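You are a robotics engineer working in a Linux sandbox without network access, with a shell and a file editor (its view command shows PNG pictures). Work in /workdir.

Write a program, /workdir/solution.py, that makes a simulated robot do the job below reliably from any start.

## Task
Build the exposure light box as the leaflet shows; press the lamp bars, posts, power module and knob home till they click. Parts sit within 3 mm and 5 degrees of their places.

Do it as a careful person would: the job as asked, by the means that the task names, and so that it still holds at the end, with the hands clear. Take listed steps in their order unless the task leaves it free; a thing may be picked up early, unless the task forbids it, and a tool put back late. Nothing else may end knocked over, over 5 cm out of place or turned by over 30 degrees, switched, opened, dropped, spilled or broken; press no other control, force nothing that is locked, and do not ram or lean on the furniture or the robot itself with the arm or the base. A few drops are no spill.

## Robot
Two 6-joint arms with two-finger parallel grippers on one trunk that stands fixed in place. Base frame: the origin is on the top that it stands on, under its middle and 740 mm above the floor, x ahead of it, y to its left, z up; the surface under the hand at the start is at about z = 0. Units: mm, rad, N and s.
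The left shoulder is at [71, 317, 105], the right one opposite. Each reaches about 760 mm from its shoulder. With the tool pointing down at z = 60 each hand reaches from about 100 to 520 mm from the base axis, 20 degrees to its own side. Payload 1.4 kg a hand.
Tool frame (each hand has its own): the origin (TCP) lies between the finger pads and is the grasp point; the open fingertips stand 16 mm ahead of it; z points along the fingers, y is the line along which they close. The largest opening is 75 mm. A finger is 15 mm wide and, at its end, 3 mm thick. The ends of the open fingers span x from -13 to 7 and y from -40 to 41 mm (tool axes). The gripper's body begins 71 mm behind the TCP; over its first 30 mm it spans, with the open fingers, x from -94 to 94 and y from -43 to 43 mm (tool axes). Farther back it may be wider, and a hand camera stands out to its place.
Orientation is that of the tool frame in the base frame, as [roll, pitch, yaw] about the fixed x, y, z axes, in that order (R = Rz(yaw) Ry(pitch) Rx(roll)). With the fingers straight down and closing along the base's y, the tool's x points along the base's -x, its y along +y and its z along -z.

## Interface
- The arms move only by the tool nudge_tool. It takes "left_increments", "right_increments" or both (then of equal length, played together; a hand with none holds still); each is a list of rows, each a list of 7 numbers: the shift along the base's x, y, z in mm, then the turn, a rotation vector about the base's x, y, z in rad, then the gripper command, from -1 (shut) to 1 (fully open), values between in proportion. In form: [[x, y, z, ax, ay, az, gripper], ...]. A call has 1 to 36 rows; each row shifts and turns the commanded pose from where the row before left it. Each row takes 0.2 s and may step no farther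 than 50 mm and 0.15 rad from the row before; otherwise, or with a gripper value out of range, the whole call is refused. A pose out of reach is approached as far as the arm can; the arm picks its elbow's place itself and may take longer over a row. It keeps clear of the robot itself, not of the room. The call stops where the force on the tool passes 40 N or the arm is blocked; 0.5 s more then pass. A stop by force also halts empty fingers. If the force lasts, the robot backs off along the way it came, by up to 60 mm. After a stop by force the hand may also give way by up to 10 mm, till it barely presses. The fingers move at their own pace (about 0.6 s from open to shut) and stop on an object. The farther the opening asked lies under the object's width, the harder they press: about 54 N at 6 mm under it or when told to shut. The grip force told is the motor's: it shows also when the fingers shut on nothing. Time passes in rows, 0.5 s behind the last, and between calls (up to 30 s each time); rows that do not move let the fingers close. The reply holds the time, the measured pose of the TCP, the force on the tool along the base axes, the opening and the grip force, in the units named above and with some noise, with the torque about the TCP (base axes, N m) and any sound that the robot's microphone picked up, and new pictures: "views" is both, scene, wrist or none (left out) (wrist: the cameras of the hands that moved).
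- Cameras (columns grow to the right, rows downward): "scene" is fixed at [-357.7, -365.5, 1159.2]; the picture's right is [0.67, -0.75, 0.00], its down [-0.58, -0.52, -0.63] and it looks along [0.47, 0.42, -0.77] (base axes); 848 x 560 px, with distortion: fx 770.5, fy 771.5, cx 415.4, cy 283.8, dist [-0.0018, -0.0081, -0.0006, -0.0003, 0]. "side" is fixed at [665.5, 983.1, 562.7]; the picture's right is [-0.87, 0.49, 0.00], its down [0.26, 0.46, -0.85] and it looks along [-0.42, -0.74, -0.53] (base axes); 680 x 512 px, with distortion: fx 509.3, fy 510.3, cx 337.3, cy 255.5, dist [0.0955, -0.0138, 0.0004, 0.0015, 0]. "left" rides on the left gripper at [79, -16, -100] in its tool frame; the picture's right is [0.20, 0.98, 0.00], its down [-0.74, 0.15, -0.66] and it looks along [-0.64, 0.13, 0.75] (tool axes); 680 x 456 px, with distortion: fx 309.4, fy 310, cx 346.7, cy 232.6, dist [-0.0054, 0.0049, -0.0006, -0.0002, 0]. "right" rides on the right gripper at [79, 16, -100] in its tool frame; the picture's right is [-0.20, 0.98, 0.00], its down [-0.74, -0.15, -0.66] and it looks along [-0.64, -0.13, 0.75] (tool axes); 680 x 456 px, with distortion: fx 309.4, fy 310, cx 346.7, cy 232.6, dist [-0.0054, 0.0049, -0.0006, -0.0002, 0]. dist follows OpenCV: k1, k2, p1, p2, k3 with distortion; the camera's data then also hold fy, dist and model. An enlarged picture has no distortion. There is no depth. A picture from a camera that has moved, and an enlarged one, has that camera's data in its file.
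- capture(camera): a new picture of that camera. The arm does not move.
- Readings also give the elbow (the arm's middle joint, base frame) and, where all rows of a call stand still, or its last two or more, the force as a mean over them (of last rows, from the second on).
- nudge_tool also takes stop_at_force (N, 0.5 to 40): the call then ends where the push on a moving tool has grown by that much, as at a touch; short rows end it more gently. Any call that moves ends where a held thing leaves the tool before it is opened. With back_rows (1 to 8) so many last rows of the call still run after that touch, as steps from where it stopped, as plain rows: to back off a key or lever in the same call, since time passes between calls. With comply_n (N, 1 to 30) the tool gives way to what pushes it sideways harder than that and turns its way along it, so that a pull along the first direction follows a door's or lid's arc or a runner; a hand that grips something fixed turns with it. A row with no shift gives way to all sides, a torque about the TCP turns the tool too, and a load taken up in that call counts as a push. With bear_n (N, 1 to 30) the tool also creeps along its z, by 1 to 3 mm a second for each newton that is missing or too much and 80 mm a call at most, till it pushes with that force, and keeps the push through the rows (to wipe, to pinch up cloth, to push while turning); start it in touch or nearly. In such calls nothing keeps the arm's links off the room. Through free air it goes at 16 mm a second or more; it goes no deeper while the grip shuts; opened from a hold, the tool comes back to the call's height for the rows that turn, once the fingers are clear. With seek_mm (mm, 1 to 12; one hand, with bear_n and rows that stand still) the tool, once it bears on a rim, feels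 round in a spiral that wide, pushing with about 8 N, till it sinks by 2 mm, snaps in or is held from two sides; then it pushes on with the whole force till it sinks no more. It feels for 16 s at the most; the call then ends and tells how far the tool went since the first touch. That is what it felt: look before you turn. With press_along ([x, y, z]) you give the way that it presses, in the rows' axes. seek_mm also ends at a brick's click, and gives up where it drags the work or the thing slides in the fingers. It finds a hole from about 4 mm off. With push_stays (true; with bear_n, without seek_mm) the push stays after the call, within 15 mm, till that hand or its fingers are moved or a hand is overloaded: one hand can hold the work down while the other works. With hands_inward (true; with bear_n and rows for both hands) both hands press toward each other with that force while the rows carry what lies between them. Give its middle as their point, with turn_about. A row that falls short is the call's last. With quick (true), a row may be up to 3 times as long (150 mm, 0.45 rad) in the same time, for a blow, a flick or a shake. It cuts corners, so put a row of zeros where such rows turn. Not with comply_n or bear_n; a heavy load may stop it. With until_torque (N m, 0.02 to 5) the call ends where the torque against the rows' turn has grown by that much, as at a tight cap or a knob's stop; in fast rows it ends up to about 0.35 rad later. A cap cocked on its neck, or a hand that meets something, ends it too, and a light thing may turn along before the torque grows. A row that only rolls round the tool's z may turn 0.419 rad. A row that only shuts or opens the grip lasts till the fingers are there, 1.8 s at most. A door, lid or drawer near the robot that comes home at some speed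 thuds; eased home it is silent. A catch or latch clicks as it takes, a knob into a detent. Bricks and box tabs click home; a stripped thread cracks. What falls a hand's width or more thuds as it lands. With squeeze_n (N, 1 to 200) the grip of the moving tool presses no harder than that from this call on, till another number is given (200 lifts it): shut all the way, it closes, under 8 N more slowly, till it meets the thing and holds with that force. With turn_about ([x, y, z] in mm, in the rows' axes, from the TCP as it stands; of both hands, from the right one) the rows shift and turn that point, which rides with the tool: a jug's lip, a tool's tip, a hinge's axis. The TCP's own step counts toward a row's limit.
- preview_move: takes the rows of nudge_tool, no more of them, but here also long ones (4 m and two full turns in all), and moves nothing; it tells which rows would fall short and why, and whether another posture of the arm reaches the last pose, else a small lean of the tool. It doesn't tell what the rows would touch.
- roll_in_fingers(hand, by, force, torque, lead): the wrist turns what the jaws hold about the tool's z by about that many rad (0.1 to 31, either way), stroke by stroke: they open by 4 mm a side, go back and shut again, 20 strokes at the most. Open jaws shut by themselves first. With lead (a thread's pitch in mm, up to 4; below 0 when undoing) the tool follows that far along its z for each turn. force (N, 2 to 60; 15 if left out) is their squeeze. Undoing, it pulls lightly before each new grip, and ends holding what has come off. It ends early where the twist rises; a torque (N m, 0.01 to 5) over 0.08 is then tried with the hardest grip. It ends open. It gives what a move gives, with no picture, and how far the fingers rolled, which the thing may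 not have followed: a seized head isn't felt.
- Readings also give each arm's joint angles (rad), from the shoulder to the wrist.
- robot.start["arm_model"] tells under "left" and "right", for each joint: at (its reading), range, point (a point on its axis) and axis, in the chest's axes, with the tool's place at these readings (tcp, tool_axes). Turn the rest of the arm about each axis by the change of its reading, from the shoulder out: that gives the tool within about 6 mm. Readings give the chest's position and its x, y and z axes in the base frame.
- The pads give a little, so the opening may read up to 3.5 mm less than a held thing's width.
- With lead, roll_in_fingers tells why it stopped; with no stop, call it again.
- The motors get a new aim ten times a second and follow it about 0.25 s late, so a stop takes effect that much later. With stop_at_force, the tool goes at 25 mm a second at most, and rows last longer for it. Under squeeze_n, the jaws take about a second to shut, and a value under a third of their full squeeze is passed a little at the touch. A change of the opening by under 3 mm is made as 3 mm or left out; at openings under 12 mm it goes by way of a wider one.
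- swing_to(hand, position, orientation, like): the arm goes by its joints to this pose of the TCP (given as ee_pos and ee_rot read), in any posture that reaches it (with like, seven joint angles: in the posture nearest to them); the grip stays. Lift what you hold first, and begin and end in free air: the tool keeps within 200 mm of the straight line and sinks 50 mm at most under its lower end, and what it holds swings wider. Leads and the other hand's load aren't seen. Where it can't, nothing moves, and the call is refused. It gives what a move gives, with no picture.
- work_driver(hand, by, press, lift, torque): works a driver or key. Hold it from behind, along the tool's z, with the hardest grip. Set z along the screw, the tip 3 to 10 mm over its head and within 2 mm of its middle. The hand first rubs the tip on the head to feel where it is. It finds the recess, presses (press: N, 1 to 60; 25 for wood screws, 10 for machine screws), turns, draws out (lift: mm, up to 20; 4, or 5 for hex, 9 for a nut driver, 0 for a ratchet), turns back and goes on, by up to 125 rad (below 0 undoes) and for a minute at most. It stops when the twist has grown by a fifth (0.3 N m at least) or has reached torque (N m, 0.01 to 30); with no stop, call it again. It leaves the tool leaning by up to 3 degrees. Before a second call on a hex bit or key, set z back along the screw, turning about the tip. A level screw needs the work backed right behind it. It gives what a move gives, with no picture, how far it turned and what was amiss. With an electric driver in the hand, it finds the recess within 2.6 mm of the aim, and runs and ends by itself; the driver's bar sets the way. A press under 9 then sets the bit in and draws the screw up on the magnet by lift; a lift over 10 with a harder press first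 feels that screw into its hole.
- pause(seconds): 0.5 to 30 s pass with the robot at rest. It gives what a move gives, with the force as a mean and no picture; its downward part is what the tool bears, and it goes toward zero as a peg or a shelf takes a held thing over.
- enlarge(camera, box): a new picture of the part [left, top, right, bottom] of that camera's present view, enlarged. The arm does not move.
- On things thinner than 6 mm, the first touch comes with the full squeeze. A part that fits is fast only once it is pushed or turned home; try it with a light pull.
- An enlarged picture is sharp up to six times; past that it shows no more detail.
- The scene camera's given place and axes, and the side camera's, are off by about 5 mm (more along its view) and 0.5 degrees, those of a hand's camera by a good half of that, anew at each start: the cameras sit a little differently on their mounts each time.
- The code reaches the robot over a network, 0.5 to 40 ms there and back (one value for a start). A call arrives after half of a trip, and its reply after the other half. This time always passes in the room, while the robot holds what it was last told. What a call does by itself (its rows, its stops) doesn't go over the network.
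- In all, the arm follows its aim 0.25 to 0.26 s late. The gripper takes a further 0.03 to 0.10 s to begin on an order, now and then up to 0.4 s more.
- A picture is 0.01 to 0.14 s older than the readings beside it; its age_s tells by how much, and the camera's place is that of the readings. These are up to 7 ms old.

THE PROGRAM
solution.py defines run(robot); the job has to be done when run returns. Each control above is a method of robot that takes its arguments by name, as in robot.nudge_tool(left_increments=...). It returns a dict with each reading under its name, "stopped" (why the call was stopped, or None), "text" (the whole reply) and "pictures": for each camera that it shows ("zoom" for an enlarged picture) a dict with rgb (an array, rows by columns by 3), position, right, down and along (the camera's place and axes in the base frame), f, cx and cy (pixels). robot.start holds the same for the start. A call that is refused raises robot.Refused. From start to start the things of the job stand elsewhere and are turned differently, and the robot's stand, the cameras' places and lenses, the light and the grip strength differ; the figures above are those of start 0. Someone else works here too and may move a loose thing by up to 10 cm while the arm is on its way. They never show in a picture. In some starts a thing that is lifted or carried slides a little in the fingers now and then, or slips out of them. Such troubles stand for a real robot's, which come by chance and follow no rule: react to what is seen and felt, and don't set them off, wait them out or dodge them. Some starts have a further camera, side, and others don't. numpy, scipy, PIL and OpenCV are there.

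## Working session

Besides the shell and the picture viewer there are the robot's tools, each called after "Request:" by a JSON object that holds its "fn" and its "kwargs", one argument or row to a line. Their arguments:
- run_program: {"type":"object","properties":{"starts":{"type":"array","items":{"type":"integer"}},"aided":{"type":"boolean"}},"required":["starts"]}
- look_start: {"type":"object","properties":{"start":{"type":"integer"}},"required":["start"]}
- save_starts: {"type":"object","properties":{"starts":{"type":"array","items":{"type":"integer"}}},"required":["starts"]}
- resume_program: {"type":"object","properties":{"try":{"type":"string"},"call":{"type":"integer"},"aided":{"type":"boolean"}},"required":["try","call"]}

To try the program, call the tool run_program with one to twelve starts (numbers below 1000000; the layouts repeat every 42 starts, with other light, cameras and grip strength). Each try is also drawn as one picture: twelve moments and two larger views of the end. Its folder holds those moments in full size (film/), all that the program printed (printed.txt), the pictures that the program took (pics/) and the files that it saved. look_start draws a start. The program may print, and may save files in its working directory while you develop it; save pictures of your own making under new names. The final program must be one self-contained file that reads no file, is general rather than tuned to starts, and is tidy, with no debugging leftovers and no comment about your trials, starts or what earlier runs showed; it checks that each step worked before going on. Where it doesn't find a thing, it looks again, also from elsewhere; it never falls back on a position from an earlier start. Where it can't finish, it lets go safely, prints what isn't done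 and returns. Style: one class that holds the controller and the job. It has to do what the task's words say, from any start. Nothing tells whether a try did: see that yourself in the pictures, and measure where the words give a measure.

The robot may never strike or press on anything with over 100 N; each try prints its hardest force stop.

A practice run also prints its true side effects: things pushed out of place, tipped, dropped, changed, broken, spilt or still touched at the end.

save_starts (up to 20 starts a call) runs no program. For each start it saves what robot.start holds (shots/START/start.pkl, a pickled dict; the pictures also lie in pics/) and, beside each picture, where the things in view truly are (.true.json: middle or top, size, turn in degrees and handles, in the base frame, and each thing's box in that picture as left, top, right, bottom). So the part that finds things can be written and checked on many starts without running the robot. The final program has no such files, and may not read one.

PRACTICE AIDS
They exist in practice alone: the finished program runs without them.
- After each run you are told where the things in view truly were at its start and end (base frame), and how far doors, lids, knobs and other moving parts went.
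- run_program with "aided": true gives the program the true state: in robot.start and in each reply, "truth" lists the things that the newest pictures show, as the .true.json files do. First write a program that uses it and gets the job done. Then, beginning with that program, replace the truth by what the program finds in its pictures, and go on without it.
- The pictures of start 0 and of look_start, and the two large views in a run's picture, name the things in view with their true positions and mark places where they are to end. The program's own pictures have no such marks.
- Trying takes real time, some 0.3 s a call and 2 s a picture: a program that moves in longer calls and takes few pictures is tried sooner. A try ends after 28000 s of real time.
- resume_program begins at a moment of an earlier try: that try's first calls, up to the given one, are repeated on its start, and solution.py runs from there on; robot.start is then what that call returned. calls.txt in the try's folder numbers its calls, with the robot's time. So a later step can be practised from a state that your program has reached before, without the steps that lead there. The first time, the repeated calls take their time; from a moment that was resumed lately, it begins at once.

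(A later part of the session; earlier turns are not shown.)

```bash
cd /workdir && cat src/_head.py src/a_geom.py src/b_shapes.py src/c_kit.py
```

```text
import functools
import itertools
from types import SimpleNamespace as Record

import cv2
import numpy as np
from scipy import fft
from scipy.optimize import least_squares, linprog
from scipy.spatial.transform import Rotation

# ---------------------------------------------------------------- poses

EX, EY, EZ = np.eye(3)


def unit(v):
    return np.asarray(v, float) / (np.linalg.norm(v, axis=-1, keepdims=True) + 1e-12)


def rot(v):
    """Rotation matrix of a rotation vector."""
    return cv2.Rodrigues(np.array(v, float))[0]


def rotvec(R):
    return Rotation.from_matrix(np.array(R)[..., :3, :3]).as_rotvec()


def pose(p=(0, 0, 0), R=None):
    T = np.eye(4)
    T[:3, 3] = p
    if R is not None:
        T[:3, :3] = R
    return T


def flat(x, y, z, yaw=0.0):
    return pose((x, y, z), rot(EZ * yaw))


def inv(T):
    return np.linalg.inv(T)


def carry(T, P):
    """The points P moved by the pose T."""
    return np.asarray(P, float) @ T[:3, :3].T + T[:3, 3]


def nudged(T, d):
    """T shifted by d[:3] and turned by d[3:], both in its own axes."""
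    return T @ pose(d[:3], rot(d[3:]))


def gap(A, B):
    """Shift and turn from pose A to pose B, in A's axes."""
    D = inv(A) @ B
    return np.concatenate([D[..., :3, 3], rotvec(D)], -1)


def motion(A, B):
    """Shift and turn from pose A to pose B, in the axes that both are given in."""
    return np.r_[B[:3, 3] - A[:3, 3], rotvec(B[:3, :3] @ A[:3, :3].T)]


def shifted(T, d):
    return pose(T[:3, 3] + d, T[:3, :3])


def turned(T, d, pivot):
    """T shifted by d[:3] and turned by d[3:] about a pivot, all in the axes that T is given in."""
    R = rot(d[3:])
    return pose(pivot + d[:3] - R @ pivot, R) @ T


def heading(T):
    return np.arctan2(T[1, 0], T[0, 0])


# ---------------------------------------------------------------- arms

SIDE = {'left': 1.0, 'right': -1.0}
ARM_FOOT = {h: np.array([60.0, 300.0 * s, 0.0]) for h, s in SIDE.items()}
SHOULDER = np.array([20.0, 0.0, 105.0])
UPPER, FORE, WRIST = 264.0, np.array([245.0, 0.0, 60.0]), 74.0
TCP_FROM_WRIST = np.array([44.0, 0.0, 166.3])
PAD = np.array([0.0, 0.0, 11.0])
TOOL_AT_ZERO = np.array([[0.0, 0, 1], [0, 1, 0], [-1, 0, 0]])
JOINT_LOW = np.array([-2.4, -1.536, -1.30, -1.536, -1.536, -2.059])
JOINT_HIGH = np.array([2.4, 2.059, 1.483, 1.536, 1.536, 2.059])
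JOINT_AXIS = (2, 1, 1, 1, 2, 0)
LINK_WEIGHT = np.array([0.0, 13.7, 9.8, 4.5, 3.5, 7.4])
STIFFNESS = np.array([80.0, 80, 80, 10, 10, 10])
FRICTION_LAG = np.array([2.3, 3.5, 1.5, 1.5, 1, 2]) / 1000
RUN_UP = np.array([14, 7, 7, 10, 22, 22]) / 1000
SWINGS = ((1.1, 1.1), (2.0, 2.0), (0.1, 0.1), (-0.4, 0.7), (0.7, -0.4))
# Expected errors of an arm: joint offsets, sag per N m, the shift and turn of its camera, and those of its foot.
ARM_SPREAD = np.r_[1e-4, 0.012, 0.012, [0.04] * 3, 1e-5, 0.001, 0.001, [0.006] * 3, [3.0] * 3, [0.005] * 3,
                   20, 20, 2, 0.008, 0.018, 0.02]


def joints_of(hand, angles):
    """The six joints, counted alike for both arms, from the robot's seven readings."""
    a, s = angles, -SIDE[hand]
    return np.array([s * a[0], a[1], a[3] - np.pi / 2, a[4], -s * (a[5] - np.pi / 2), s * a[6]])


def about(axis, angle):
    """Rotations about a coordinate axis, for an array of angles."""
    i, j = (axis + 1) % 3, (axis + 2) % 3
    R = np.zeros(np.shape(angle) + (3, 3))
    R[..., axis, axis] = 1
    R[..., i, i] = R[..., j, j] = np.cos(angle)
    R[..., j, i] = np.sin(angle)
    R[..., i, j] = -R[..., j, i]
    return R


def chain(hand, q):
    """Places and orientations of the six joints, and the tool's pose, for joints q (..., 6)."""
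    q = np.asarray(q, float)
    links = (SHOULDER, EZ * UPPER, FORE, EX * WRIST, np.zeros(3), TOOL_AT_ZERO @ TCP_FROM_WRIST)
    R, p = np.eye(3), ARM_FOOT[hand] + np.zeros(q.shape[:-1] + (3,))
    places, turns = [], []
    for j, link in enumerate(links):
        R = R @ about(JOINT_AXIS[j], q[..., j])
        places.append(p)
        turns.append(R)
        p = p + R @ link
    T = np.zeros(q.shape[:-1] + (4, 4))
    T[..., :3, :3], T[..., :3, 3], T[..., 3, 3] = R @ TOOL_AT_ZERO, p, 1
    return np.stack(places, -2), np.stack(turns, -3), T


def tool_pose(hand, q):
    return chain(hand, q)[2]


def solve_arm(hand, T):
    """Joints for tool poses T (..., 4, 4), and how far they stay from any limit (rad; below 0: out of reach)."""
    R = T[..., :3, :3]
    w = T[..., :3, 3] - R @ TCP_FROM_WRIST - ARM_FOOT[hand]
    q1 = np.arctan2(w[..., 1], w[..., 0])
    M = about(2, -q1) @ R @ TOOL_AT_ZERO.T
    pitch = np.arctan2(-M[..., 2, 0], M[..., 0, 0])
    q5 = np.arcsin(np.clip(M[..., 1, 0], -1, 1))
    q6 = np.arctan2(-M[..., 1, 2], M[..., 1, 1])
    r = np.hypot(w[..., 0], w[..., 1]) - SHOULDER[0] - WRIST * np.cos(pitch)
    z = w[..., 2] - SHOULDER[2] + WRIST * np.sin(pitch)
    fore, rise = np.linalg.norm(FORE), np.arctan2(FORE[2], FORE[0])
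    c = (r * r + z * z - UPPER ** 2 - fore ** 2) / (2 * UPPER * fore)
    bend = np.arccos(np.clip(c, -1, 1))
    q2 = np.arctan2(r, z) - np.arctan2(fore * np.sin(bend), UPPER + fore * np.cos(bend))
    q3 = bend + rise - np.pi / 2
    q = np.stack([q1, q2, q3, pitch - q2 - q3, q5, q6], -1)
    room = np.minimum(q - JOINT_LOW, JOINT_HIGH - q).min(-1)
    return q, np.minimum(room, 2 * (0.995 - c))


def joint_axes(turns):
    return np.stack([turns[..., j, :, k] for j, k in enumerate(JOINT_AXIS)], -2)


def jacobian(hand, q, point=(0, 0, 0)):
    """Shift (mm) and turn per radian of each joint, in the robot's axes, of a point given in tool axes."""
    places, turns, T = chain(hand, q)
    axes = joint_axes(turns)
    return np.c_[np.cross(axes, carry(T, point) - places), axes].T


def press_lead(q):
    """How far each joint's command must lead it for the fingertips to push down with one newton."""
    places, turns, T = chain('left', q)
    levers = (T[..., :3, :] @ np.r_[PAD, 1])[..., None, :] - places
    return (np.cross(levers / 1000, -EZ) * joint_axes(turns)).sum(-1) / STIFFNESS


def own_weight(q):
    """The torque (N m) that the arm's weight puts on each joint."""
    places, turns, T = chain('left', q)
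    middles = (places + np.concatenate([places[..., 1:, :], T[..., None, :3, 3]], -2)) / 2
    beyond = np.triu(np.ones((6, 6))) * LINK_WEIGHT
    levers = beyond @ middles - beyond.sum(1)[:, None] * places
    return (np.cross(levers / 1000, -EZ) * joint_axes(turns)).sum(-1)


def true_joints(q, error):
    """Where joints that read q truly stand, given their offsets and their sag per N m."""
    return q + error[:6] + error[6:12] * own_weight(q + error[:6])


def read_joints(q, error):
    guess = 2 * q - true_joints(q, error)
    return guess + q - true_joints(guess, error)


def parked(hand, swing=1.1):
    """Joints of an arm that is drawn up and back, and swung out to its own side."""
    return np.array([SIDE[hand] * swing, -0.35, -0.1, 1.35, 0, 0])


def paced(hand, corners, pace):
    """Joints row by row along a path of straight pieces, at most pace mm a row, eased at both ends."""
    fine = np.vstack([np.linspace(a, b, 24) for a, b in zip(corners, corners[1:])])
    T = tool_pose(hand, fine)
    turn = np.linalg.norm(rotvec(inv(T[:-1]) @ T[1:]), axis=1)
    step = np.maximum(np.linalg.norm(np.diff(T[:, :3, 3], axis=0), axis=1), 330 * turn)
    run = np.r_[0, np.cumsum(np.maximum(step, 220 * np.abs(np.diff(fine, axis=0)).max(1)) + 1e-9)]
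    n = int(run[-1] / pace + min(1.9, 4 * run[-1] / pace)) + 1
    speed = np.minimum(np.minimum(np.arange(n), np.arange(n)[::-1]) * 0.35 + 0.35, 1)
    at = np.cumsum(speed) / speed.sum() * run[-1]
    return np.stack([np.interp(at, run, joint) for joint in fine.T], 1)
# ---------------------------------------------------------------- shapes

ANY, DARKER = np.zeros(3), -unit([1, 1, 1])


def edge(a, b, face, other, tone=ANY, step=3.0, trim=1.0, smooth=False):
    """Points along an edge between two faces; tone is the change of colour on leaving the first face."""
    a, b = np.array(a, float), np.array(b, float)
    length = np.linalg.norm(b - a)
    n = max(2, int(length / step + 0.25))
    along = unit(b - a)
    points = a + np.outer(trim + (np.arange(n) + 0.5) / n * (length - 2 * trim), along)
    return np.hstack([points, np.tile(np.r_[along, face, other, tone, smooth], (n, 1))])


def rim(x, y, z, dx, dy, wall=1, up=1, **how):
    """Edges of a level rectangle: a block's rim (wall 1), a pocket's (-1) or a printed patch's (0)."""
    corners = [np.array([x + i * dx / 2, y + j * dy / 2, z]) for i, j in ((-1, -1), (1, -1), (1, 1), (-1, 1))]
    edges = []
    for a, b in zip(corners, corners[1:] + corners[:1]):
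        out = np.cross(unit(b - a), EZ)
        ends = (a, b) if (wall > 0) == (up > 0) else (b, a)
        edges.append(edge(*ends, EZ * up, out * wall, **how))
    return edges


def block(x, y, z0, z1, dx, dy, step=3.0, trim=1.0):
    """The twelve edges of an upright block."""
    edges = rim(x, y, z1, dx, dy, step=step, trim=trim) + rim(x, y, z0, dx, dy, up=-1, step=step, trim=trim)
    for i, j in itertools.product((-1, 1), repeat=2):
        at = (x + i * dx / 2, y + j * dy / 2)
        edges.append(edge((*at, z0), (*at, z1), EX * i, EY * j, step=step, trim=trim))
    return edges


def ring(x, y, z, radius, wall=1, up=1, tone=ANY):
    a = np.linspace(0, 2 * np.pi, int(np.clip(radius * 4, 16, 48)), endpoint=False)
    out = np.c_[np.cos(a), np.sin(a), 0 * a]
    ones = np.ones((len(a), 1))
    return [np.hstack([(x, y, z) + out * radius, np.cross(EZ, out) * wall * up, ones * EZ * up, out * wall,
                       ones * tone, 0 * ones])]


def barrel(x, y, z0, z1, radius, step=2.0):
    """Lines up a cylinder's side, of which only those on its outline show."""
    n = 48
    out = lambda k: np.array([np.cos(2 * np.pi * k / n), np.sin(2 * np.pi * k / n), 0])
    return [edge((x, y, z0) + out(k) * radius, (x, y, z1) + out(k) * radius, out(k - 0.5), out(k + 0.5),
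                 step=step, trim=0.5, smooth=True) for k in range(n)]


def solid(x, y, z0, z1, dx, dy):
    """An upright box as its middle and half sizes."""
    return [x, y, (z0 + z1) / 2, dx / 2, dy / 2, (z1 - z0) / 2]


def shape(edges, boxes, paints):
    """How a thing looks: its edges, the boxes that hide what is behind them, and boxes of a named colour."""
    e = np.vstack(edges)
    return Record(edges=e, points=e[:, :3], along=e[:, 3:6], face=e[:, 6:9], other=e[:, 9:12], tone=e[:, 12:15],
                  smooth=e[:, 15] > 0, boxes=np.array(boxes, float).reshape(-1, 6),
                  paints=[(colour, np.array(box, float)) for colour, box in paints])


def grouped(members):
    """One shape out of several, given as (shape, shift)."""
    return shape([np.c_[f.points + d, f.edges[:, 3:]] for f, d in members],
                 np.vstack([f.boxes + np.r_[d, 0, 0, 0] for f, d in members]),
                 [(colour, box + np.r_[d, 0, 0, 0]) for f, d in members for colour, box in f.paints])


def box_distance(P, box):
    d = np.abs(P - box[:3]) - box[3:]
    return np.sqrt((np.maximum(d, 0) ** 2).sum(-1)) + np.minimum(d.max(-1), 0)


def body_distance(P, r, bodies, beyond=60.0):
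    """For each row of balls (middles P, radii r), the least distance from bodies, given as (pose, boxes)."""
    least = np.full(P.shape[:-1], beyond)
    r = np.broadcast_to(r, least.shape)
    for T, boxes in bodies:
        middles, halves = carry(T, boxes[:, :3]), boxes[:, 3:] @ np.abs(T[:3, :3]).T
        near = P[..., 2] - r < (middles + halves)[:, 2].max() + beyond
        local = carry(inv(T), P[near])
        least[near] = np.min([least[near]] + [box_distance(local, box) - r[near] for box in boxes], 0)
    return least.min(-1)


def ball_distance(P, r, Q, s):
    """For each row, the least distance between two sets of balls."""
    square = (P * P).sum(-1)[..., None] + (Q * Q).sum(-1)[..., None, :] - 2 * P @ np.swapaxes(Q, -1, -2)
    return (np.sqrt(np.maximum(square, 0)) - r[:, None] - s).min((-1, -2))


def skin(boxes, step=22, grow=0.0):
    """Points all over boxes."""
    boxes = np.array(boxes, float) + np.r_[0, 0, 0, grow, grow, grow]
    return np.vstack([np.stack(np.meshgrid(*[np.linspace(c - h, c + h, int(2 * abs(h) / step) + 2)
                                             for c, h in zip(b[:3], b[3:])]), -1).reshape(-1, 3) for b in boxes])
# ---------------------------------------------------------------- the kit
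# Kit axes: the origin is on the table under the middle of the box, x runs along the lamp slots, y to the back.

MAT_TOP, PLATE_TOP, POST_TOP = 9.0, 33.0, 93.0
MAT = solid(0, -64, 0, MAT_TOP, 880, 336)
TABLE = solid(0, -95, -40, 0, 1480, 800)
SLOTS = (54, 18, -18, -54)
CORNERS = ((-105, 80), (105, 80), (-105, -80), (105, -80))
POCKET, SHAFT = (-55, -120), (70, -120)
LEAFLET = (pose((0, 115, 0), rot(EX * -0.52)), np.array([solid(0, 40, 0, 300, 420, 80)]))
PLATE = solid(0, -25, 0, PLATE_TOP, 240, 240)
BACK_WALL = solid(0, 340, 0, 1500, 3000, 100)
MAST = np.array([solid(0, 0, 0, 45, 88, 56), solid(0, 0, 0, 45, 56, 88), solid(0, 0, 0, 100, 68, 68),
                 solid(-100, 0, 100, 900, 250, 50), solid(-100, 0, 560, 900, 250, 160)])


def plate_shape():
    top = rim(0, -25, PLATE_TOP, 240, 240, tone=DARKER, step=4)
    edges = [top[0], top[1], top[3]] + rim(*POCKET, PLATE_TOP, 71.9, 29.6, wall=-1, tone=DARKER)
    for y in SLOTS:
        edges += rim(0, y, PLATE_TOP, 152, 17.8, wall=-1, tone=DARKER, step=4)
        for x in (-64, 64):
            edges += rim(x, y, PLATE_TOP - 4.4, 8, 8, wall=0, tone=DARKER, step=1.5)
    for x, y in CORNERS:
        edges += rim(x, y, PLATE_TOP, 11, 11, wall=-1, tone=DARKER, step=2)
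    boxes = [solid(0, y, MAT_TOP, PLATE_TOP, 240, 18) for y in (-72, -36, 0, 36, 72)]
    boxes += [solid(x, -25, MAT_TOP, PLATE_TOP, 44, 240) for x in (-98, 98)]
    return shape(edges, boxes + [solid(0, -25, MAT_TOP, 28, 240, 240)], [('white', solid(0, -25, 30, 34, 240, 240))])


def bar_shape():
    edges, body = block(0, 0, 0, 16, 150, 16), solid(0, 0, 0, 16, 150, 16)
    for x in range(-63, 64, 18):
        edges += rim(x, 0, 17.2, 6.1, 6.1, tone=DARKER, step=1.5, trim=0.7)
    return shape(edges, [body], [('purple', body)])


def module_shape():
    edges, body = block(0, 0, 0, 24, 70, 28, step=2), solid(0, 0, 0, 24, 70, 28)
    for k in range(-4, 5):
        edges += rim(6 * k, 0, 24, 2.35, 20.3, wall=0, tone=DARKER, step=4, trim=0.6)
    return shape(edges, [body], [('green', body)])


def knob_shape():
    edges = ring(0, 0, 0, 15, up=-1) + ring(0, 0, 19.5, 13.85) + barrel(0, 0, 0, 15, 15)
    edges += ring(0, 0, 0, 3.4, wall=-1, up=-1, tone=DARKER)
    boxes = [solid(0, 0, 0, 19.5, 19.5, 19.5), solid(0, 0, 0, 19, 26, 9), solid(0, 0, 0, 19, 9, 26)]
    return shape(edges, boxes, [('red', solid(0, 0, 0, 19.5, 23, 23))])


def post_shape():
    edges = barrel(0, 0, 73, 78, 3, step=1.2) + ring(0, 0, 81.2, 1.8) + block(0, 0, 0, 12, 10, 10, step=2)[4:]
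    boxes = [solid(0, 0, 0, 12, 10, 10), solid(0, 0, 12, 72, 8, 8), solid(0, 0, 72, 81, 4.4, 4.4)]
    for i, j in itertools.product((-6.375, 6.375), repeat=2):
        edges += block(i, j, 12, 72, 7.25, 7.25, step=2.2)[:8]
        a, b = EX * np.sign(i), EY * np.sign(j)
        for at, face, other, tone in ((10 * (a + b), a, b, ANY), (10 * a + 2.75 * b, a, -b, DARKER),
                                      (10 * b + 2.75 * a, b, -a, DARKER)):
            up = np.cross(face, other) * 30
            edges.append(edge(at + EZ * 42 - up, at + EZ * 42 + up, face, other, tone, 2.2))
        boxes.append(solid(i, j, 12, 72, 7.25, 7.25))
    return shape(edges, boxes, [('metal', solid(0, 0, 12, 72, 20, 20))])


def wall_shape(length, colour):
    body = solid(0, 0, 0, 59, length, 4)
    return shape(block(0, 0, 0, 59, length, 4, step=2.5, trim=0.6), [body], [(colour, body)])


def glass_shape():
    edges = block(0, 0, 0, 15.5, 230, 180, step=4) + rim(0, 0, 15.5, 192.1, 142.2, wall=-1, step=4)
    edges += rim(0, 0, 3, 192.1, 142.2, wall=-1, step=12)
    for x, y in CORNERS:
        edges += ring(x, y, 15.5, 3.8, wall=-1, tone=DARKER)
    boxes = [solid(0, y, 0, 15.5, 230, 19) for y in (-80.5, 80.5)]
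    boxes += [solid(x, 0, 0, 15.5, 19, 180) for x in (-105.5, 105.5)]
    return shape(edges, boxes, [('grey', box) for box in boxes])


def lid_shape():
    edges = block(0, 0, 6, 14, 189, 139) + block(0, 0, 14, 37.4, 69.3, 13.4, step=2, trim=3)
    handle = solid(0, 0, 14, 37.4, 69.3, 13.4)
    return shape(edges, [solid(0, 0, 0, 14, 189, 139), handle],
                 [('wood', solid(0, 0, 10, 14, 189, 139)), ('black', handle)])


# A colour is a list of soft bounds (weights, none at, full at) on the logarithms of green, red/green and blue/green.
COLOURS = {
    'white': [((1, 0, 0), -0.65, -0.35), ((0, 1, -1), 0.4, 0.2), ((0, 1, 1), -0.4, -0.2), ((0, 1, 1), 0.4, 0.2)],
    'purple': [((0, 0, 1), 0.15, 0.35), ((0, 1, 0), 0, 0.12)],
    'green': [((0, 1, 0), -0.18, -0.3), ((0, 0.44, -1), -0.045, 0.015)],
    'red': [((0, 1, 1), 0.35, 0.65), ((0, 0, 1), 0.2, 0.05)],
    'orange': [((0, 1, 0), 0.2, 0.33), ((0, 0.6, 1), 0.05, -0.1)],
    'wood': [((0, 0, 1), -0.2, -0.26), ((0, 1, 0), 0.3, 0.22), ((0, 1, 0), 0.03, 0.1)],
    'black': [((1, 0, 0), -0.9, -1.2), ((0, 1, 0), -0.17, -0.08), ((0, 1, 0), 0.38, 0.25), ((0, 0, 1), 0.25, 0.14)],
    'grey': [((1, 0, 0), -1.5, -1.2), ((1, 0, 0), -0.1, -0.25), ((0, 1, 1), -0.1, -0.04), ((0, 1, 1), 0.22, 0.12),
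             ((0, 0, 1), -0.05, 0.01)],
    'metal': [((1, 0, 0), -1.9, -1.4), ((1, 0, 0), -0.1, -0.35), ((0, 1, 0), -0.1, -0.05), ((0, 1, -1), 0.45, 0.3),
              ((0, 1, 1), 0.4, 0.2)],
}


def colour_share(name, rgb):
    """How much colours, with the plate's white at 1, look like the named one (0 to 1)."""
    tone = np.log(np.maximum(rgb, 0) + 0.03) @ np.float32([[0, 1, 0], [1, -1, -1], [0, 0, 1]])
    return np.prod([np.clip((tone @ np.float32(w) - none) / (full - none), 0, 1) for w, none, full in COLOURS[name]], 0)


# ---------------------------------------------------------------- the gripper

FINGER_Z = (-62, -50, -38, -25, 0, 16)
FINGER_BACK = (-94, -94, -65, -45, -21, -7)
FINGER_THICK = (23, 23, 17.5, 12.5, 6.5, 3)
FINGER_FRONT, FULL_OPEN, PLAY, HOVER = 6.5, 75.0, 7.0, 6.0
TWISTS = list(itertools.product((0, 0.11, -0.11, 0.22, -0.22), (0, 0.3, -0.3, 0.6, -0.6)))


def hand_balls():
    """The gripper as balls in tool axes: x, y, z, radius, and how each moves with half of the opening."""
    balls = []
    for z in (14.5, 10, 4, -4, -14, -26, -40, -54):
        back, r = np.interp(z, FINGER_Z, FINGER_BACK), np.interp(z, FINGER_Z, FINGER_THICK) / 2
        for x, side in itertools.product(np.linspace(back + r, FINGER_FRONT - r, 3 if z > -20 else 4), (-1, 1)):
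            balls.append((x, side * r, z, r, side))
    balls += [(x, y, -76, 14, 0) for x in (-83, -57, -31, -5) for y in (-32, 0, 32)]
    balls += [(-44, 0, z, 32, 0) for z in (-108, -138, -168)] + [(-82, 0, -100, 17, 0)]
    return np.array(balls + [(x, 0, -117, 15, 0) for x in (10, 35, 60)] + [(88, y, -110, 17, 0) for y in (-17, 17)])


HAND = hand_balls()
HAND_CORE = np.flatnonzero(HAND[:, 3] > 6).tolist() + [0, 1, 4, 5]
ARM_BALLS = ([(0, (0, 0, 30), 50), (1, (0, 0, 0), 52)] + [(1, (0, 0, z), 40) for z in (60, 110, 160, 210)]
             + [(2, (0, 0, 0), 56), (2, (45, 0, 45), 88)] + [(2, (x, 0, 56), 42) for x in (145, 195, 245)]
             + [(3, (35, 0, 45), 36), (3, (72, 0, 68), 42)])


def robot_balls(hand, q, opening):
    """Middles and radii of the balls that cover an arm (first those of the gripper), and the tool's pose."""
    places, turns, T = chain(hand, q)
    local = HAND[:, :3] + np.outer(HAND[:, 4], EY) * opening / 2
    arm = np.stack([places[..., j, :] + turns[..., j, :, :] @ np.array(at, float) for j, at, _ in ARM_BALLS], -2)
    middles = np.concatenate([local @ np.swapaxes(T[..., :3, :3], -1, -2) + T[..., None, :3, 3], arm], -2)
    return middles, np.r_[HAND[:, 3], [b[2] for b in ARM_BALLS]], T


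def finger_boxes(opening):
    """The fingers as stacks of boxes in tool axes."""
    z = np.array([16, 11, 5, -2, -10, -20, -32, -45, -62])
    back, thick = (np.interp((z[1:] + z[:-1]) / 2 - 1, FINGER_Z, v) for v in (FINGER_BACK, FINGER_THICK))
    return np.array([solid((b + FINGER_FRONT) / 2, side * (opening + t + 0.6) / 2, low, high + 0.6,
                           FINGER_FRONT - b + 2, t + 1)
                     for side in (-1, 1) for b, t, low, high in zip(back, thick, z[1:], z)])


def opening_for(width, skew=0.0):
    return np.minimum(width / np.cos(skew) + 22 * np.abs(np.tan(skew)) + PLAY, FULL_OPEN)


def tools_at(T, grasps, twist):
    """Tool poses of grasps on a part at pose T, rolled and turned about their pads by a twist."""
    tools = T @ grasps
    if twist.any():
        pads = tools[:, :3] @ np.r_[PAD, 1]
        roll = Rotation.from_rotvec(twist[0] * unit(np.cross(tools[:, :3, 1], EZ))).as_matrix()
        tools[:, :3, :3] = rot(EZ * twist[2]) @ roll @ tools[:, :3, :3]
        tools[:, :3, 3] = pads - tools[:, :3, :3] @ PAD
    return tools


def grasps_on(hull, box, axis, spots, weight=0.0, lean=np.pi, penalty=0.0):
    """Ways to pinch a box of a part across one axis, with the pads' ends at the given spots."""
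    box, close = np.array(box), np.eye(3)[axis]
    pad = np.array([(x, 0, z) for z in np.arange(-9, 16, 2.0) for x in np.arange(-20.5, FINGER_FRONT, 2.0)
                    if x > np.interp(z, FINGER_Z, FINGER_BACK)])
    body = HAND[HAND[:, 2] < -50]
    found = []
    for spot, angle, side in itertools.product(spots, np.radians(np.arange(-170, 181, 10)), (1, -1)):
        z = rot(close * angle) @ (-EZ if axis < 2 else EY)
        R = np.array([np.cross(close * side, z), close * side, z]).T
        G = pose(np.array(spot) - R @ PAD, R)
        touch = carry(G, pad)[box_distance(carry(G, pad), box) < 0]
        if abs(angle) > lean or len(touch) < 14:
            continue
        if min((box_distance(carry(G, body[:, :3]), b) - body[:, 3]).min() for b in hull) > 3:
            lever = touch.mean(0) - box[:3]
            cost = 25 / len(touch) + 0.7 * angle ** 2 * (axis < 2) + weight * np.hypot(*lever[:2]) + penalty
            found.append(np.r_[G.ravel(), 2 * box[3 + axis], cost])
    return found


def kind(name, form, seats, entry, clicks, grasps, hull=None, turns=2, rests=(), tilts=(), stands=True):
    """A sort of part.

    entry: how far it goes into its seat; turns: its symmetry; rests: the quarter rolls in which it can also lie;
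    tilts: by how many degrees it may lean toward the robot on entering; stands: whether it may be set down bare.
    """
    hull = form.boxes if hull is None else np.array(hull)
    g = np.array([row for how in grasps for row in grasps_on(hull, *how)])
    return Record(name=name, form=form, seats=[flat(*s) for s in seats], entry=entry, clicks=clicks,
                  hull=hull, skin=skin(hull), middle=(skin(hull).min(0) + skin(hull).max(0)) / 2,
                  tilts=np.radians((0, *tilts)), stands=stands,
                  grasps=g[:, :16].reshape(-1, 4, 4), widths=g[:, 16], costs=g[:, 17],
                  turns=np.array([flat(0, 0, 0, 2 * np.pi * k / turns) for k in range(turns)]),
                  rests=[pose(-EZ * (skin(hull) @ R[2]).min(), R) for R in about(0, np.array((0, *rests)) * np.pi / 2)])


def kit_kinds():
    """The parts in the leaflet's order."""
    bar, module, glass, lid = bar_shape(), module_shape(), glass_shape(), lid_shape()
    knob, post = solid(0, 0, 0, 20, 30, 30), solid(0, 0, 12, 72, 20, 20)
    along = lambda xs, zs, y=0: [(x, y, z) for x in xs for z in zs]

    def wall(name, length, colour, seats):
        form = wall_shape(length, colour)
        spots = along(np.linspace(-1, 1, 7) * (length / 2 - 28), (41, 51))
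        return kind(name, form, seats, 60, False, [(form.boxes[0], 1, spots, 0.006, 1.45)],
                    rests=(1,), tilts=(2, 4, 7, 10, 13, 16, 20), stands=False)

    return [
        kind('lamp bar', bar, [(0, y, PLATE_TOP - 5) for y in SLOTS], 5, True,
             [(bar.boxes[0], 1, along((-44, -22, 0, 22, 44), (11.5, 13, 14.5)), 0.02),
              (bar.boxes[0], 2, [(0, -5, 8), (0, 5, 8)], 0, np.pi, 1)], rests=(1, 2, 3), tilts=(2, 4)),
        kind('power module', module, [(*POCKET, PLATE_TOP - 7)], 7, True,
             [(module.boxes[0], 1, along((-12, 0, 12), (14, 17)), 0.03),
              (module.boxes[0], 2, [(0, -7, 12), (0, 7, 12)], 0, np.pi, 1)], rests=(1, 2, 3)),
        kind('timer knob', knob_shape(), [(*SHAFT, PLATE_TOP + 1)], 12, True,
             [(knob, 1, along((0,), (9, 11.5)))], hull=[solid(0, 0, 0, 20, 29, 29)], turns=24, rests=(1, 2, 3)),
        kind('corner post', post_shape(), [(x, y, PLATE_TOP - 12) for x, y in CORNERS], 12, True,
             [(post, 1, along((0,), (40, 50, 60)))], turns=4, rests=(1, 3), tilts=(2,),
             hull=[post, solid(0, 0, 0, 12, 10, 10), solid(0, 0, 72, 81, 6, 6)]),
        wall('long wall', 200, 'black', [(0, y, PLATE_TOP) for y in (80, -80)]),
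        wall('short wall', 150, 'orange', [(x, 0, PLATE_TOP, np.pi / 2) for x in (-105, 105)]),
        kind('glass top', glass, [(0, 0, POST_TOP)], 9, False,
             [(glass.boxes[0], 1, along((-76, -40, 0, 40, 76), (12.5, 14, 15.5), -80.5), 0.04, 1.3),
              (glass.boxes[2], 0, [(-105.5, y, z) for y in (-52, -26, 0, 26, 52) for z in (12.5, 14, 15.5)],
               0.04, 1.3, 1)], hull=[*glass.boxes, solid(0, 0, 0, 6, 192, 142)]),
        kind('pressure lid', lid, [(0, 0, POST_TOP + 6)], 10, False,
             [(lid.boxes[1], 1, along((-18, 0, 18), (24, 28)), 0.03, 1.3),
              (lid.boxes[1], 0, along((0,), (23, 26)), 0.03, 1.3, 0.8)], tilts=(2, 4, 7)),
    ]


def kit_racks(kinds):
    """The racks that posts and walls come in: each one's shape when filled, its own boxes, and what stands where."""
    post, long_wall, short_wall = kinds[3:6]
    strip, combs = [(0, 0, 0, 14, 28, 197)], [(x, 0, 0, 18, 14, 130) for x in (-50, 50)]
    racks = []
    for blocks, sorts, pitch in ((combs, [short_wall] * 2 + [long_wall] * 2, 34), (strip, [post] * 4, 55)):
        members = [(sort, np.array([0, (k - 1.5) * pitch, 2])) for k, sort in enumerate(sorts)]
        bare = shape(sum((block(*b) for b in blocks), []), [solid(*b) for b in blocks], [])
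        racks.append((grouped([(bare, np.zeros(3))] + [(sort.form, at) for sort, at in members]), bare.boxes, members))
    return racks


def tilted(sort, T, axis, angle):
    """Pose T leant about a level axis, with the part's lowest point kept at its height."""
    leant = turned(T, np.r_[0, 0, 0, axis * angle], carry(T, sort.middle) * (1, 1, 0) + EZ * lowest(sort, T))
    return shifted(leant, EZ * (lowest(sort, T) - lowest(sort, leant)))


def lowest(sort, T):
    return carry(T, sort.skin)[:, 2].min()


def ground(P):
    """The height of the table, the mat or the plate under points."""
    on = lambda box: (np.abs(P[..., :2] - box[:2]) < box[3:5]).all(-1)
    return np.maximum(on(MAT) * MAT_TOP, on(PLATE) * PLATE_TOP)


def laid(sort, T):
    """The pose in which a part that is about level at T comes to rest on the ground, across a step if need be."""
    middle = carry(T, sort.middle)
    P = carry(T, skin(sort.hull, 8))
    P = P[P[:, 2] < P[:, 2].min() + 1]
    levers = np.c_[np.ones(len(P)), np.cross(P - middle, EZ)[:, :2]]
    x = linprog((1, 0, 0), -levers, P[:, 2] - ground(P), bounds=[(None, None), (-0.45, 0.45), (-0.45, 0.45)]).x
    return turned(T, np.r_[0, 0, x, 0], middle)


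def at_rest(sort, T):
    """The pose in which a part comes to rest when let go at T."""
    up = max((T[:3, :3] @ rest[2, :3] for rest in sort.rests), key=lambda v: v[2])
    tip = unit(np.cross(up, EZ)) * np.arccos(min(up[2], 1))
    return laid(sort, turned(T, np.r_[0, 0, 0, tip], carry(T, sort.middle)))
```

```bash
cd /workdir && cat src/d_vision.py src/e_search.py
```

```text
# ---------------------------------------------------------------- pictures

# Doubts about a pose, as shifts and turns in kit axes.
ROUGHLY, CLOSELY = (5, 5, 1.5, 0.04, 0.04, 0.1), (2, 2, 1.5, 0.03, 0.03, 0.03)
HAND_DOUBT, FIXED_DOUBT = np.diag(np.repeat((2.2, 0.007), 3)), np.diag(np.repeat((1.2, 0.002), 3))


def shot_of(picture):
    """A picture with its camera's data and its colour gradients."""
    axes = np.array([picture[k] for k in ('right', 'down', 'along')], float).T
    image = cv2.GaussianBlur(np.asarray(picture['rgb'], np.float32), (0, 0), 0.8)
    dist = picture.get('dist')
    shot = Record(pose=pose(picture['position'], Rotation.from_matrix(axes).as_matrix()), image=image,
                  focal=np.array([picture['f'], picture.get('fy') or picture['f']]),
                  centre=np.array([picture['cx'], picture['cy']]) - 0.5,
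                  dist=np.zeros(5) if dist is None else np.array(dist, float),
                  size=np.array(image.shape[1::-1]), hidden=np.zeros(image.shape[:2], np.uint8), bodies=[],
                  gx=cv2.Sobel(image, cv2.CV_32F, 1, 0, scale=0.125), gy=cv2.Sobel(image, cv2.CV_32F, 0, 1, scale=0.125))
    shot.noise = max(0.35, float(np.percentile(np.linalg.norm(shot.gx[::3, ::3], axis=2), 40)))
    shot.white = np.percentile(image[::4, ::4], 95, axis=(0, 1)).astype(np.float32) + 1
    return shot


def project(shot, P):
    """Pixels of points in the camera's axes."""
    xy = P[..., :2] / np.maximum(P[..., 2:], 1.0)
    x, y = np.clip(xy[..., 0], -2, 2), np.clip(xy[..., 1], -2, 2)
    k1, k2, p1, p2, k3 = shot.dist
    r = np.minimum(x * x + y * y, 2.2)
    bend = np.stack([2 * p1 * x * y + p2 * (r + 2 * x * x), 2 * p2 * x * y + p1 * (r + 2 * y * y)], -1)
    return (xy * (1 + r * (k1 + r * (k2 + r * k3)))[..., None] + bend) * shot.focal + shot.centre


def fineness(shot, point):
    """Pixels per mm at a point."""
    return shot.focal[0] / np.linalg.norm(point - shot.pose[:3, 3], axis=-1)


def sample(image, uv, mode=cv2.INTER_LINEAR):
    """The image's values at pixels uv (rows, columns, 2)."""
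    return cv2.remap(image, np.ascontiguousarray(np.clip(uv, -9999, 9999), np.float32), None, mode)


def in_view(shot, P, border=4, cover=2):
    """Which points, in the camera's axes, lie in the picture and aren't behind an arm (2) or also a finger (1)."""
    uv = project(shot, P)
    ok = (P[..., 2] > 25) & (uv >= border).all(-1) & (uv < shot.size - border - 1).all(-1)
    px = np.where(ok[..., None], uv + 0.5, 0).astype(int)
    return ok & (shot.hidden[px[..., 1], px[..., 0]] < cover)


def blocked(eye, P, bodies, shrink=0.25):
    """Which lines of sight from eye to the points P pass through bodies, given as (pose, boxes)."""
    hit = np.zeros(len(P), bool)
    for T, boxes in bodies:
        back = inv(T)
        o = carry(back, eye)
        d = carry(back, P) - o
        d = 1 / np.where(np.abs(d) < 1e-9, 1e-9, d)[:, None]
        mid, half = (boxes[:, :3] - o) * d, (boxes[:, 3:] - shrink) * np.abs(d)
        near, far = (mid - half).max(-1), (mid + half).min(-1)
        hit |= ((near < far) & (far > 0) & (near < 1)).any(-1)
    return hit


def showing(shot, form, T, bodies=()):
    """Indices of the edge points of a shape at pose T that the picture should show."""
    eye = shot.pose[:3, 3]
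    sight = unit(carry(inv(T), eye) - form.points)
    a, b = (sight * form.face).sum(1), (sight * form.other).sum(1)
    outline = (a * b < 0) & ((np.maximum(a, b) > 0.03) | form.smooth)
    crease = (np.minimum(a, b) >= 0) & (np.maximum(a, b) > 0.15) & ~form.smooth
    ok = (outline | crease) & (np.abs((sight * form.along).sum(1)) < 0.97)
    ok &= in_view(shot, carry(inv(shot.pose) @ T, form.points))
    i = np.flatnonzero(ok)
    return i[~blocked(eye, carry(T, form.points[i]), [(T, form.boxes), *shot.bodies, *bodies])]


def drawn(shot, form, index, T):
    """Pixels and picture normals of edge points, for the shape's pose T in the camera's axes."""
    P = carry(T, form.points[index])
    uv = project(shot, P)
    t = unit(project(shot, P + 0.2 * form.along[index] @ T[:3, :3].T) - uv)
    return uv, np.c_[-t[:, 1], t[:, 0]]


def edge_profiles(shot, form, index, C, reach):
    """How clearly an edge of the right direction lies at each pixel across the edge points, up to reach pixels off.

    Also gives the exact offsets of those edges, and how much each point counts, which is less where they crowd.
    """
    uv, normal = drawn(shot, form, index, C)
    steps = np.arange(-np.ceil(reach) - 1, np.ceil(reach) + 2)
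    at = uv[:, None] + steps[:, None] * normal[:, None]
    gx, gy = sample(shot.gx, at, cv2.INTER_CUBIC), sample(shot.gy, at, cv2.INTER_CUBIC)
    nx, ny = normal[:, :1, None], normal[:, 1:, None]
    across, along = gx * nx + gy * ny, gy * nx - gx * ny
    tone = form.tone[index]
    strength = np.where(tone.any(1)[:, None], (across * tone[:, None]).sum(2), np.linalg.norm(across, axis=2))
    clean = np.maximum(strength - 1.2 * np.linalg.norm(along, axis=2) - 1.2 * shot.noise, 0)[:, 1:-1]
    low, mid, high = strength[:, :-2], strength[:, 1:-1], strength[:, 2:]
    offsets = steps[1:-1] + np.clip(0.5 * (high - low) / np.maximum(2 * mid - low - high, 1e-6), -1, 1)
    spacing = np.linalg.norm(np.diff(uv, axis=0), axis=1)
    return (clean / (clean + 4 * shot.noise + 2) * (mid >= low) * (mid > high), offsets,
            np.minimum(np.r_[spacing, 5], np.r_[5, spacing]).clip(0, 5) / 5)


def match_edges(shot, form, index, C, reach):
    """For each edge point, the offset and the clearness of the best picture edge within reach, and its weight."""
    clear, offsets, room = edge_profiles(shot, form, index, C, reach)
    best = np.arange(len(index)), (clear * np.exp(-0.7 * (offsets / reach) ** 2)).argmax(1)
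    return offsets[best], clear[best], room


def linearised(views, x):
    """For each view that shows its shape: what to match, its pixels per mm, and how far its edges move with x.

    A view is (shot, shape, function from the unknowns x to the shape's pose, bodies that may hide it).
    """
    for shot, form, place, bodies in views:
        back, T = inv(shot.pose), place(x)
        index = showing(shot, form, T, bodies)
        if len(index) > 1:
            uv, normal = drawn(shot, form, index, back @ T)
            near = np.array([back @ place(x + d) for d in np.eye(len(x)) * 1e-4])
            P = form.points[index] @ np.swapaxes(near[:, :3, :3], 1, 2) + near[:, None, :3, 3]
            slopes = ((project(shot, P) - uv) * normal).sum(2).T / 1e-4
            yield (shot, form, index, back @ T), shot.focal[0] / np.linalg.norm(P[0].mean(0)), slopes


def hunt(views, spread):
    """The unknowns, anywhere within about twice their spread, that put most edges of the shapes on picture edges."""
    random, tables = np.random.default_rng(0), []
    for match, _, slopes in linearised(views, np.zeros(len(spread))):
        reach = int(np.clip(2.5 * np.linalg.norm(slopes * spread, axis=1).max(), 3, 150))
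        clear, _, room = edge_profiles(*match, reach)
        some = random.permutation(len(room))[:350]
        votes = np.minimum(3 * clear[some], 1) * room[some, None] * len(room) / len(some)
        tables.append((np.float32(votes), np.float32(slopes[some] * spread), reach))
    best = np.zeros((1, len(spread)), np.float32)
    for scatter, keep in ((1.2, 40), (0.3, 12), (0.12, 4), (0.05, 1)):
        tries = best[random.integers(len(best), size=1200)] + scatter * random.normal(size=(1200, len(spread)))
        tries = np.vstack([best, np.float32(tries)])
        score = -0.5 * (tries ** 2).sum(1)
        for votes, slopes, reach in tables:
            width = 2 * int(max(1, reach * scatter / 25)) + 1
            votes = cv2.blur(cv2.dilate(votes, np.ones((1, width))), (width, 1))
            at = np.clip(tries @ slopes.T + reach + 0.5, 0, 2 * reach).astype(int)
            score += votes[np.arange(len(votes)), at].sum(1)
        best = tries[np.argsort(-score)[:keep]]
    return best[0] * spread


def fit_edges(views, spread, reaches, x=0):
    """Fits unknowns x, of the given spread about zero, to picture edges within each reach (mm) in turn.

    Gives x and its covariance.
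    """
    information = prior = np.diag(np.asarray(spread, float) ** -2)
    x = x + np.zeros(len(prior))
    for reach in reaches:
        rows = []
        for match, scale, slopes in linearised(views, x):
            pixels = max(2.0, reach * scale)
            offset, clear, room = match_edges(*match, pixels)
            rows.append(np.c_[offset, clear * room, np.full(len(room), pixels), slopes])
        if rows:
            (offset, weight, pixels), J, step = np.vstack(rows).T[:3], np.vstack(rows)[:, 3:], 0 * x
            for narrowing in np.geomspace(1, 6, 5):
                miss = (J @ step - offset) / np.maximum(pixels / narrowing, 0.5)
                w = weight / (1 + miss ** 2) ** 2 / np.maximum(1.0, pixels / 3) ** 2
                information = J.T @ (J * w[:, None]) + prior
                step = np.linalg.solve(information, J.T @ (w * offset) - prior @ x)
            x = x + step
    return x, inv(information)


def support(shot, form, T, bodies=()):
    """How much of a shape's edges shows, the share that the picture bears out, and the share of its right colour."""
    index, C = showing(shot, form, T, bodies), inv(shot.pose) @ T
    if len(index) < 2:
        return 0.0, 0.0, 0.0
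    slack = max(1.2, 0.4 * fineness(shot, T[:3, 3]))
    offset, clear, room = match_edges(shot, form, index, C, slack + 0.5)
    share = (np.minimum(clear * 4, 1) / (1 + (offset / slack) ** 4) * room).sum() / (room.sum() + 1)
    right = [[0.5]]
    for colour, box in form.paints:
        P = skin([box * (1, 1, 1, 0.8, 0.6, 0.6)], box[3:].max() / 5)
        P = P[in_view(shot, carry(C, P), cover=1) & ~blocked(shot.pose[:3, 3], carry(T, P), bodies)]
        if len(P):
            right.append(colour_share(colour, sample(shot.image, project(shot, carry(C, P))[None])[0] / shot.white))
    return room.sum(), share, np.concatenate(right).mean()


def convincing(fit):
    return fit.amount > 25 and fit.share > (0.56 if fit.colour > 0.35 else 0.72 if fit.colour > 0.1 else 1)


def credit(fit):
    """How well a fit is borne out; in doubt, a part is taken to stand upright."""
    return fit.evidence * (1.15 if fit.pose[2, 2] > 0.7 else 1)


def examine(form, T, shots, bodies, spread, frame=None, carrier=None):
    """Fits a shape from a guess in the shots that show it best, each of which may be aimed a little off.

    spread is the doubt about the guess, in the frame or else about the shape's middle in kit axes. The guess
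    shares the error of the camera named as its carrier. Gives the pose, also in each camera's axes,
    and how well the shots bear it out.
    """
    middle = carry(T, form.points.mean(0))
    worth = [len(showing(shot, form, T, bodies)) * min(fineness(shot, middle), 2.5) for shot in shots]
    shots = [shots[i] for i in np.argsort(worth)[::-1][:4] if worth[i] > 0]
    frame = pose(middle) if frame is None else frame
    local = inv(frame) @ T
    errors = [shot.doubt @ np.eye(6, 6 + 6 * len(shots), 6 + 6 * k) for k, shot in enumerate(shots)]
    shared = sum((e for e, shot in zip(errors, shots) if shot.name == carrier), np.zeros((6, 6 + 6 * len(shots))))
    place = lambda x, error=0: turned(nudged(frame, x[:6]) @ local, (error - shared) @ x, middle)
    views = [(shot, form, functools.partial(place, error=e), bodies) for e, shot in zip(errors, shots)]
    spread = np.r_[spread, np.ones(6 * len(shots))]
    x, covariance = fit_edges(views, spread, (2.5, 1.5, 1, 0.5), hunt(views, spread))
    amount, share, colour = np.reshape([support(s, form, where(x), bodies) for s, _, where, _ in views], (-1, 3)).T
    shares = share.tolist()
    share, colour = (float(amount @ v / (amount.sum() + 1)) for v in (share, colour))
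    lever = np.array([motion(place(x), place(x + d)) / 1e-4 for d in np.eye(len(x)) * 1e-4])
    return Record(pose=place(x), seen={s.name: inv(s.pose) @ where(x) for s, _, where, _ in views},
                  views=[(s.name, round(a), round(h, 2), (e @ x)[:3].round(1).tolist()) for e, s, a, h in zip(errors, shots, amount, shares)],
                  share=share, colour=colour, amount=amount.sum(), doubt=np.sqrt(np.diag(lever.T @ covariance @ lever)),
                  evidence=amount.sum() * (share - 0.25) * min(colour, 0.55))


def plan_view(shots, middle, half, cell, relief=True):
    """The pictures laid over each other as seen from above; with relief, heights count from the ground.

    Gives the cells' places as complex numbers, and a function of a height and a colour's name (or 'edge')
    that tells the spectrum of how much of it is there. An edge's direction counts twice in its phase.
    """
    counts = [fft.next_fast_len(int(2 * h / cell)) for h in half]
    x, y = np.meshgrid(*[(c + (np.arange(n) - n / 2) * cell).astype(np.float32) for c, n in zip(middle, counts)])
    base = ground(np.dstack([x, y])) * relief

    @functools.lru_cache(2)
    def slices(z):
        found = []
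        for shot in shots:
            P = carry(inv(shot.pose), np.dstack([x, y, base + z])).astype(np.float32)
            seen = cv2.erode(in_view(shot, P, cover=1).astype(np.uint8), np.ones((3, 3)))
            if seen.any():
                far = np.linalg.norm(P, axis=2)
                fine = shot.focal[0] / far
                image = cv2.GaussianBlur(shot.image, (0, 0), max(0.3, 0.3 * cell * np.median(fine[seen > 0])))
                weight = seen * (max(shot.pose[2, 3] - z, 1) / far) ** 2 * np.minimum(fine, 1)
                found.append((sample(image, project(shot, P)) / shot.white, weight.astype(np.float32)))
        return found

    @functools.lru_cache(None)
    def layer(z, what):
        total, weights = np.zeros(x.shape, np.complex64), 0.03
        for rgb, weight in slices(z):
            if what == 'edge':
                tone = np.log(rgb + 0.08)
                slope = (cv2.Scharr(tone, -1, 1, 0) + 1j * cv2.Scharr(tone, -1, 0, 1)) / 32
                value = -(slope ** 2).sum(2) / ((np.abs(slope) ** 2).sum(2) + 0.008)
            else:
                value = colour_share(what, rgb)
            total, weights = total + value * weight, weights + weight
        return fft.fft2((total / weights).astype(np.complex64))

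    return Record(places=x + 1j * y, layer=layer, cell=cell)


def probes(form, T, cell):
    """What a plan view shows of a shape at pose T: for each height and layer, places and their weights."""
    R, spot = T[:3, :3], lambda P: P[:, 0] + 1j * P[:, 1]
    P, along = carry(T, form.points), form.along @ R.T
    spacing = np.linalg.norm(np.diff(P, axis=0), axis=1)
    length = np.minimum(np.r_[spacing, 4], np.r_[4, spacing])
    length *= (np.maximum(form.face @ R[2], form.other @ R[2]) > 0.7) & (np.abs(along[:, 2]) < 0.7) & ~form.smooth
    level = np.round(P[:, 2] / 4) * 4
    found = [(z, 'edge', spot(P[level == z]), (spot(along).conj() ** 2 * length / length.sum())[level == z])
             for z in np.unique(level) if length[level == z].sum() > 0.12 * length.sum()]
    for colour in dict(form.paints):
        boxes = [box for name, box in form.paints if name == colour]
        low, high = np.percentile(carry(T, skin(boxes, 999)), (0, 100), axis=0)
        z = np.round((0.25 * low[2] + 0.75 * high[2]) / 4) * 4
        grid = np.mgrid[low[0] - 12:high[0] + 12:cell / 2, low[1] - 12:high[1] + 12:cell / 2].reshape(2, -1).T
        local = carry(inv(T), np.c_[grid, np.full(len(grid), (low[2] + high[2]) / 2)])
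        away = np.min([box_distance(local, box) for box in boxes], 0)
        inside, around = away < 0, (away > 4) & (away < 12)
        weight = (inside / inside.sum() - 0.6 * around / around.sum()) / len(dict(form.paints))
        found.append((z, colour, spot(grid)[inside | around], weight[inside | around]))
    return sorted(found, key=lambda probe: probe[0])


def sweep(plan, form, T, count, span=2 * np.pi):
    """The likeliest poses, with their scores, of a shape that lies as at T but shifted and turned on the table."""
    wanted, size = probes(form, T, plan.cell), plan.places.shape
    radius = np.linalg.norm(carry(T, form.points)[:, :2], axis=1).max()
    best, turn = np.full(size, -9.0), np.zeros(size)
    n = int(span * radius / (1.6 * plan.cell)) + 1
    for yaw in (np.arange(n) - (n - 1) / 2) * span / n:
        total = 0
        for z, what, at, weight in wanted:
            p = -at * np.exp(1j * yaw) / plan.cell
            kernel = np.zeros(size, np.complex64)
            np.add.at(kernel, (np.round(p.imag).astype(int) % size[0], np.round(p.real).astype(int) % size[1]),
                      (weight * (np.exp(-2j * yaw) if what == 'edge' else 1)).astype(np.complex64))
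            total = total + fft.fft2(kernel) * plan.layer(z, what)
        score = fft.ifft2(total).real
        turn[score > best] = yaw
        best = np.maximum(best, score)
    peaks = np.flatnonzero(best >= cv2.dilate(best, np.ones((5, 5))))
    return [(best.flat[i], flat(plan.places.flat[i].real, plan.places.flat[i].imag, 0, turn.flat[i]) @ T)
            for i in peaks[np.argsort(-best.flat[peaks])[:count]]]
```

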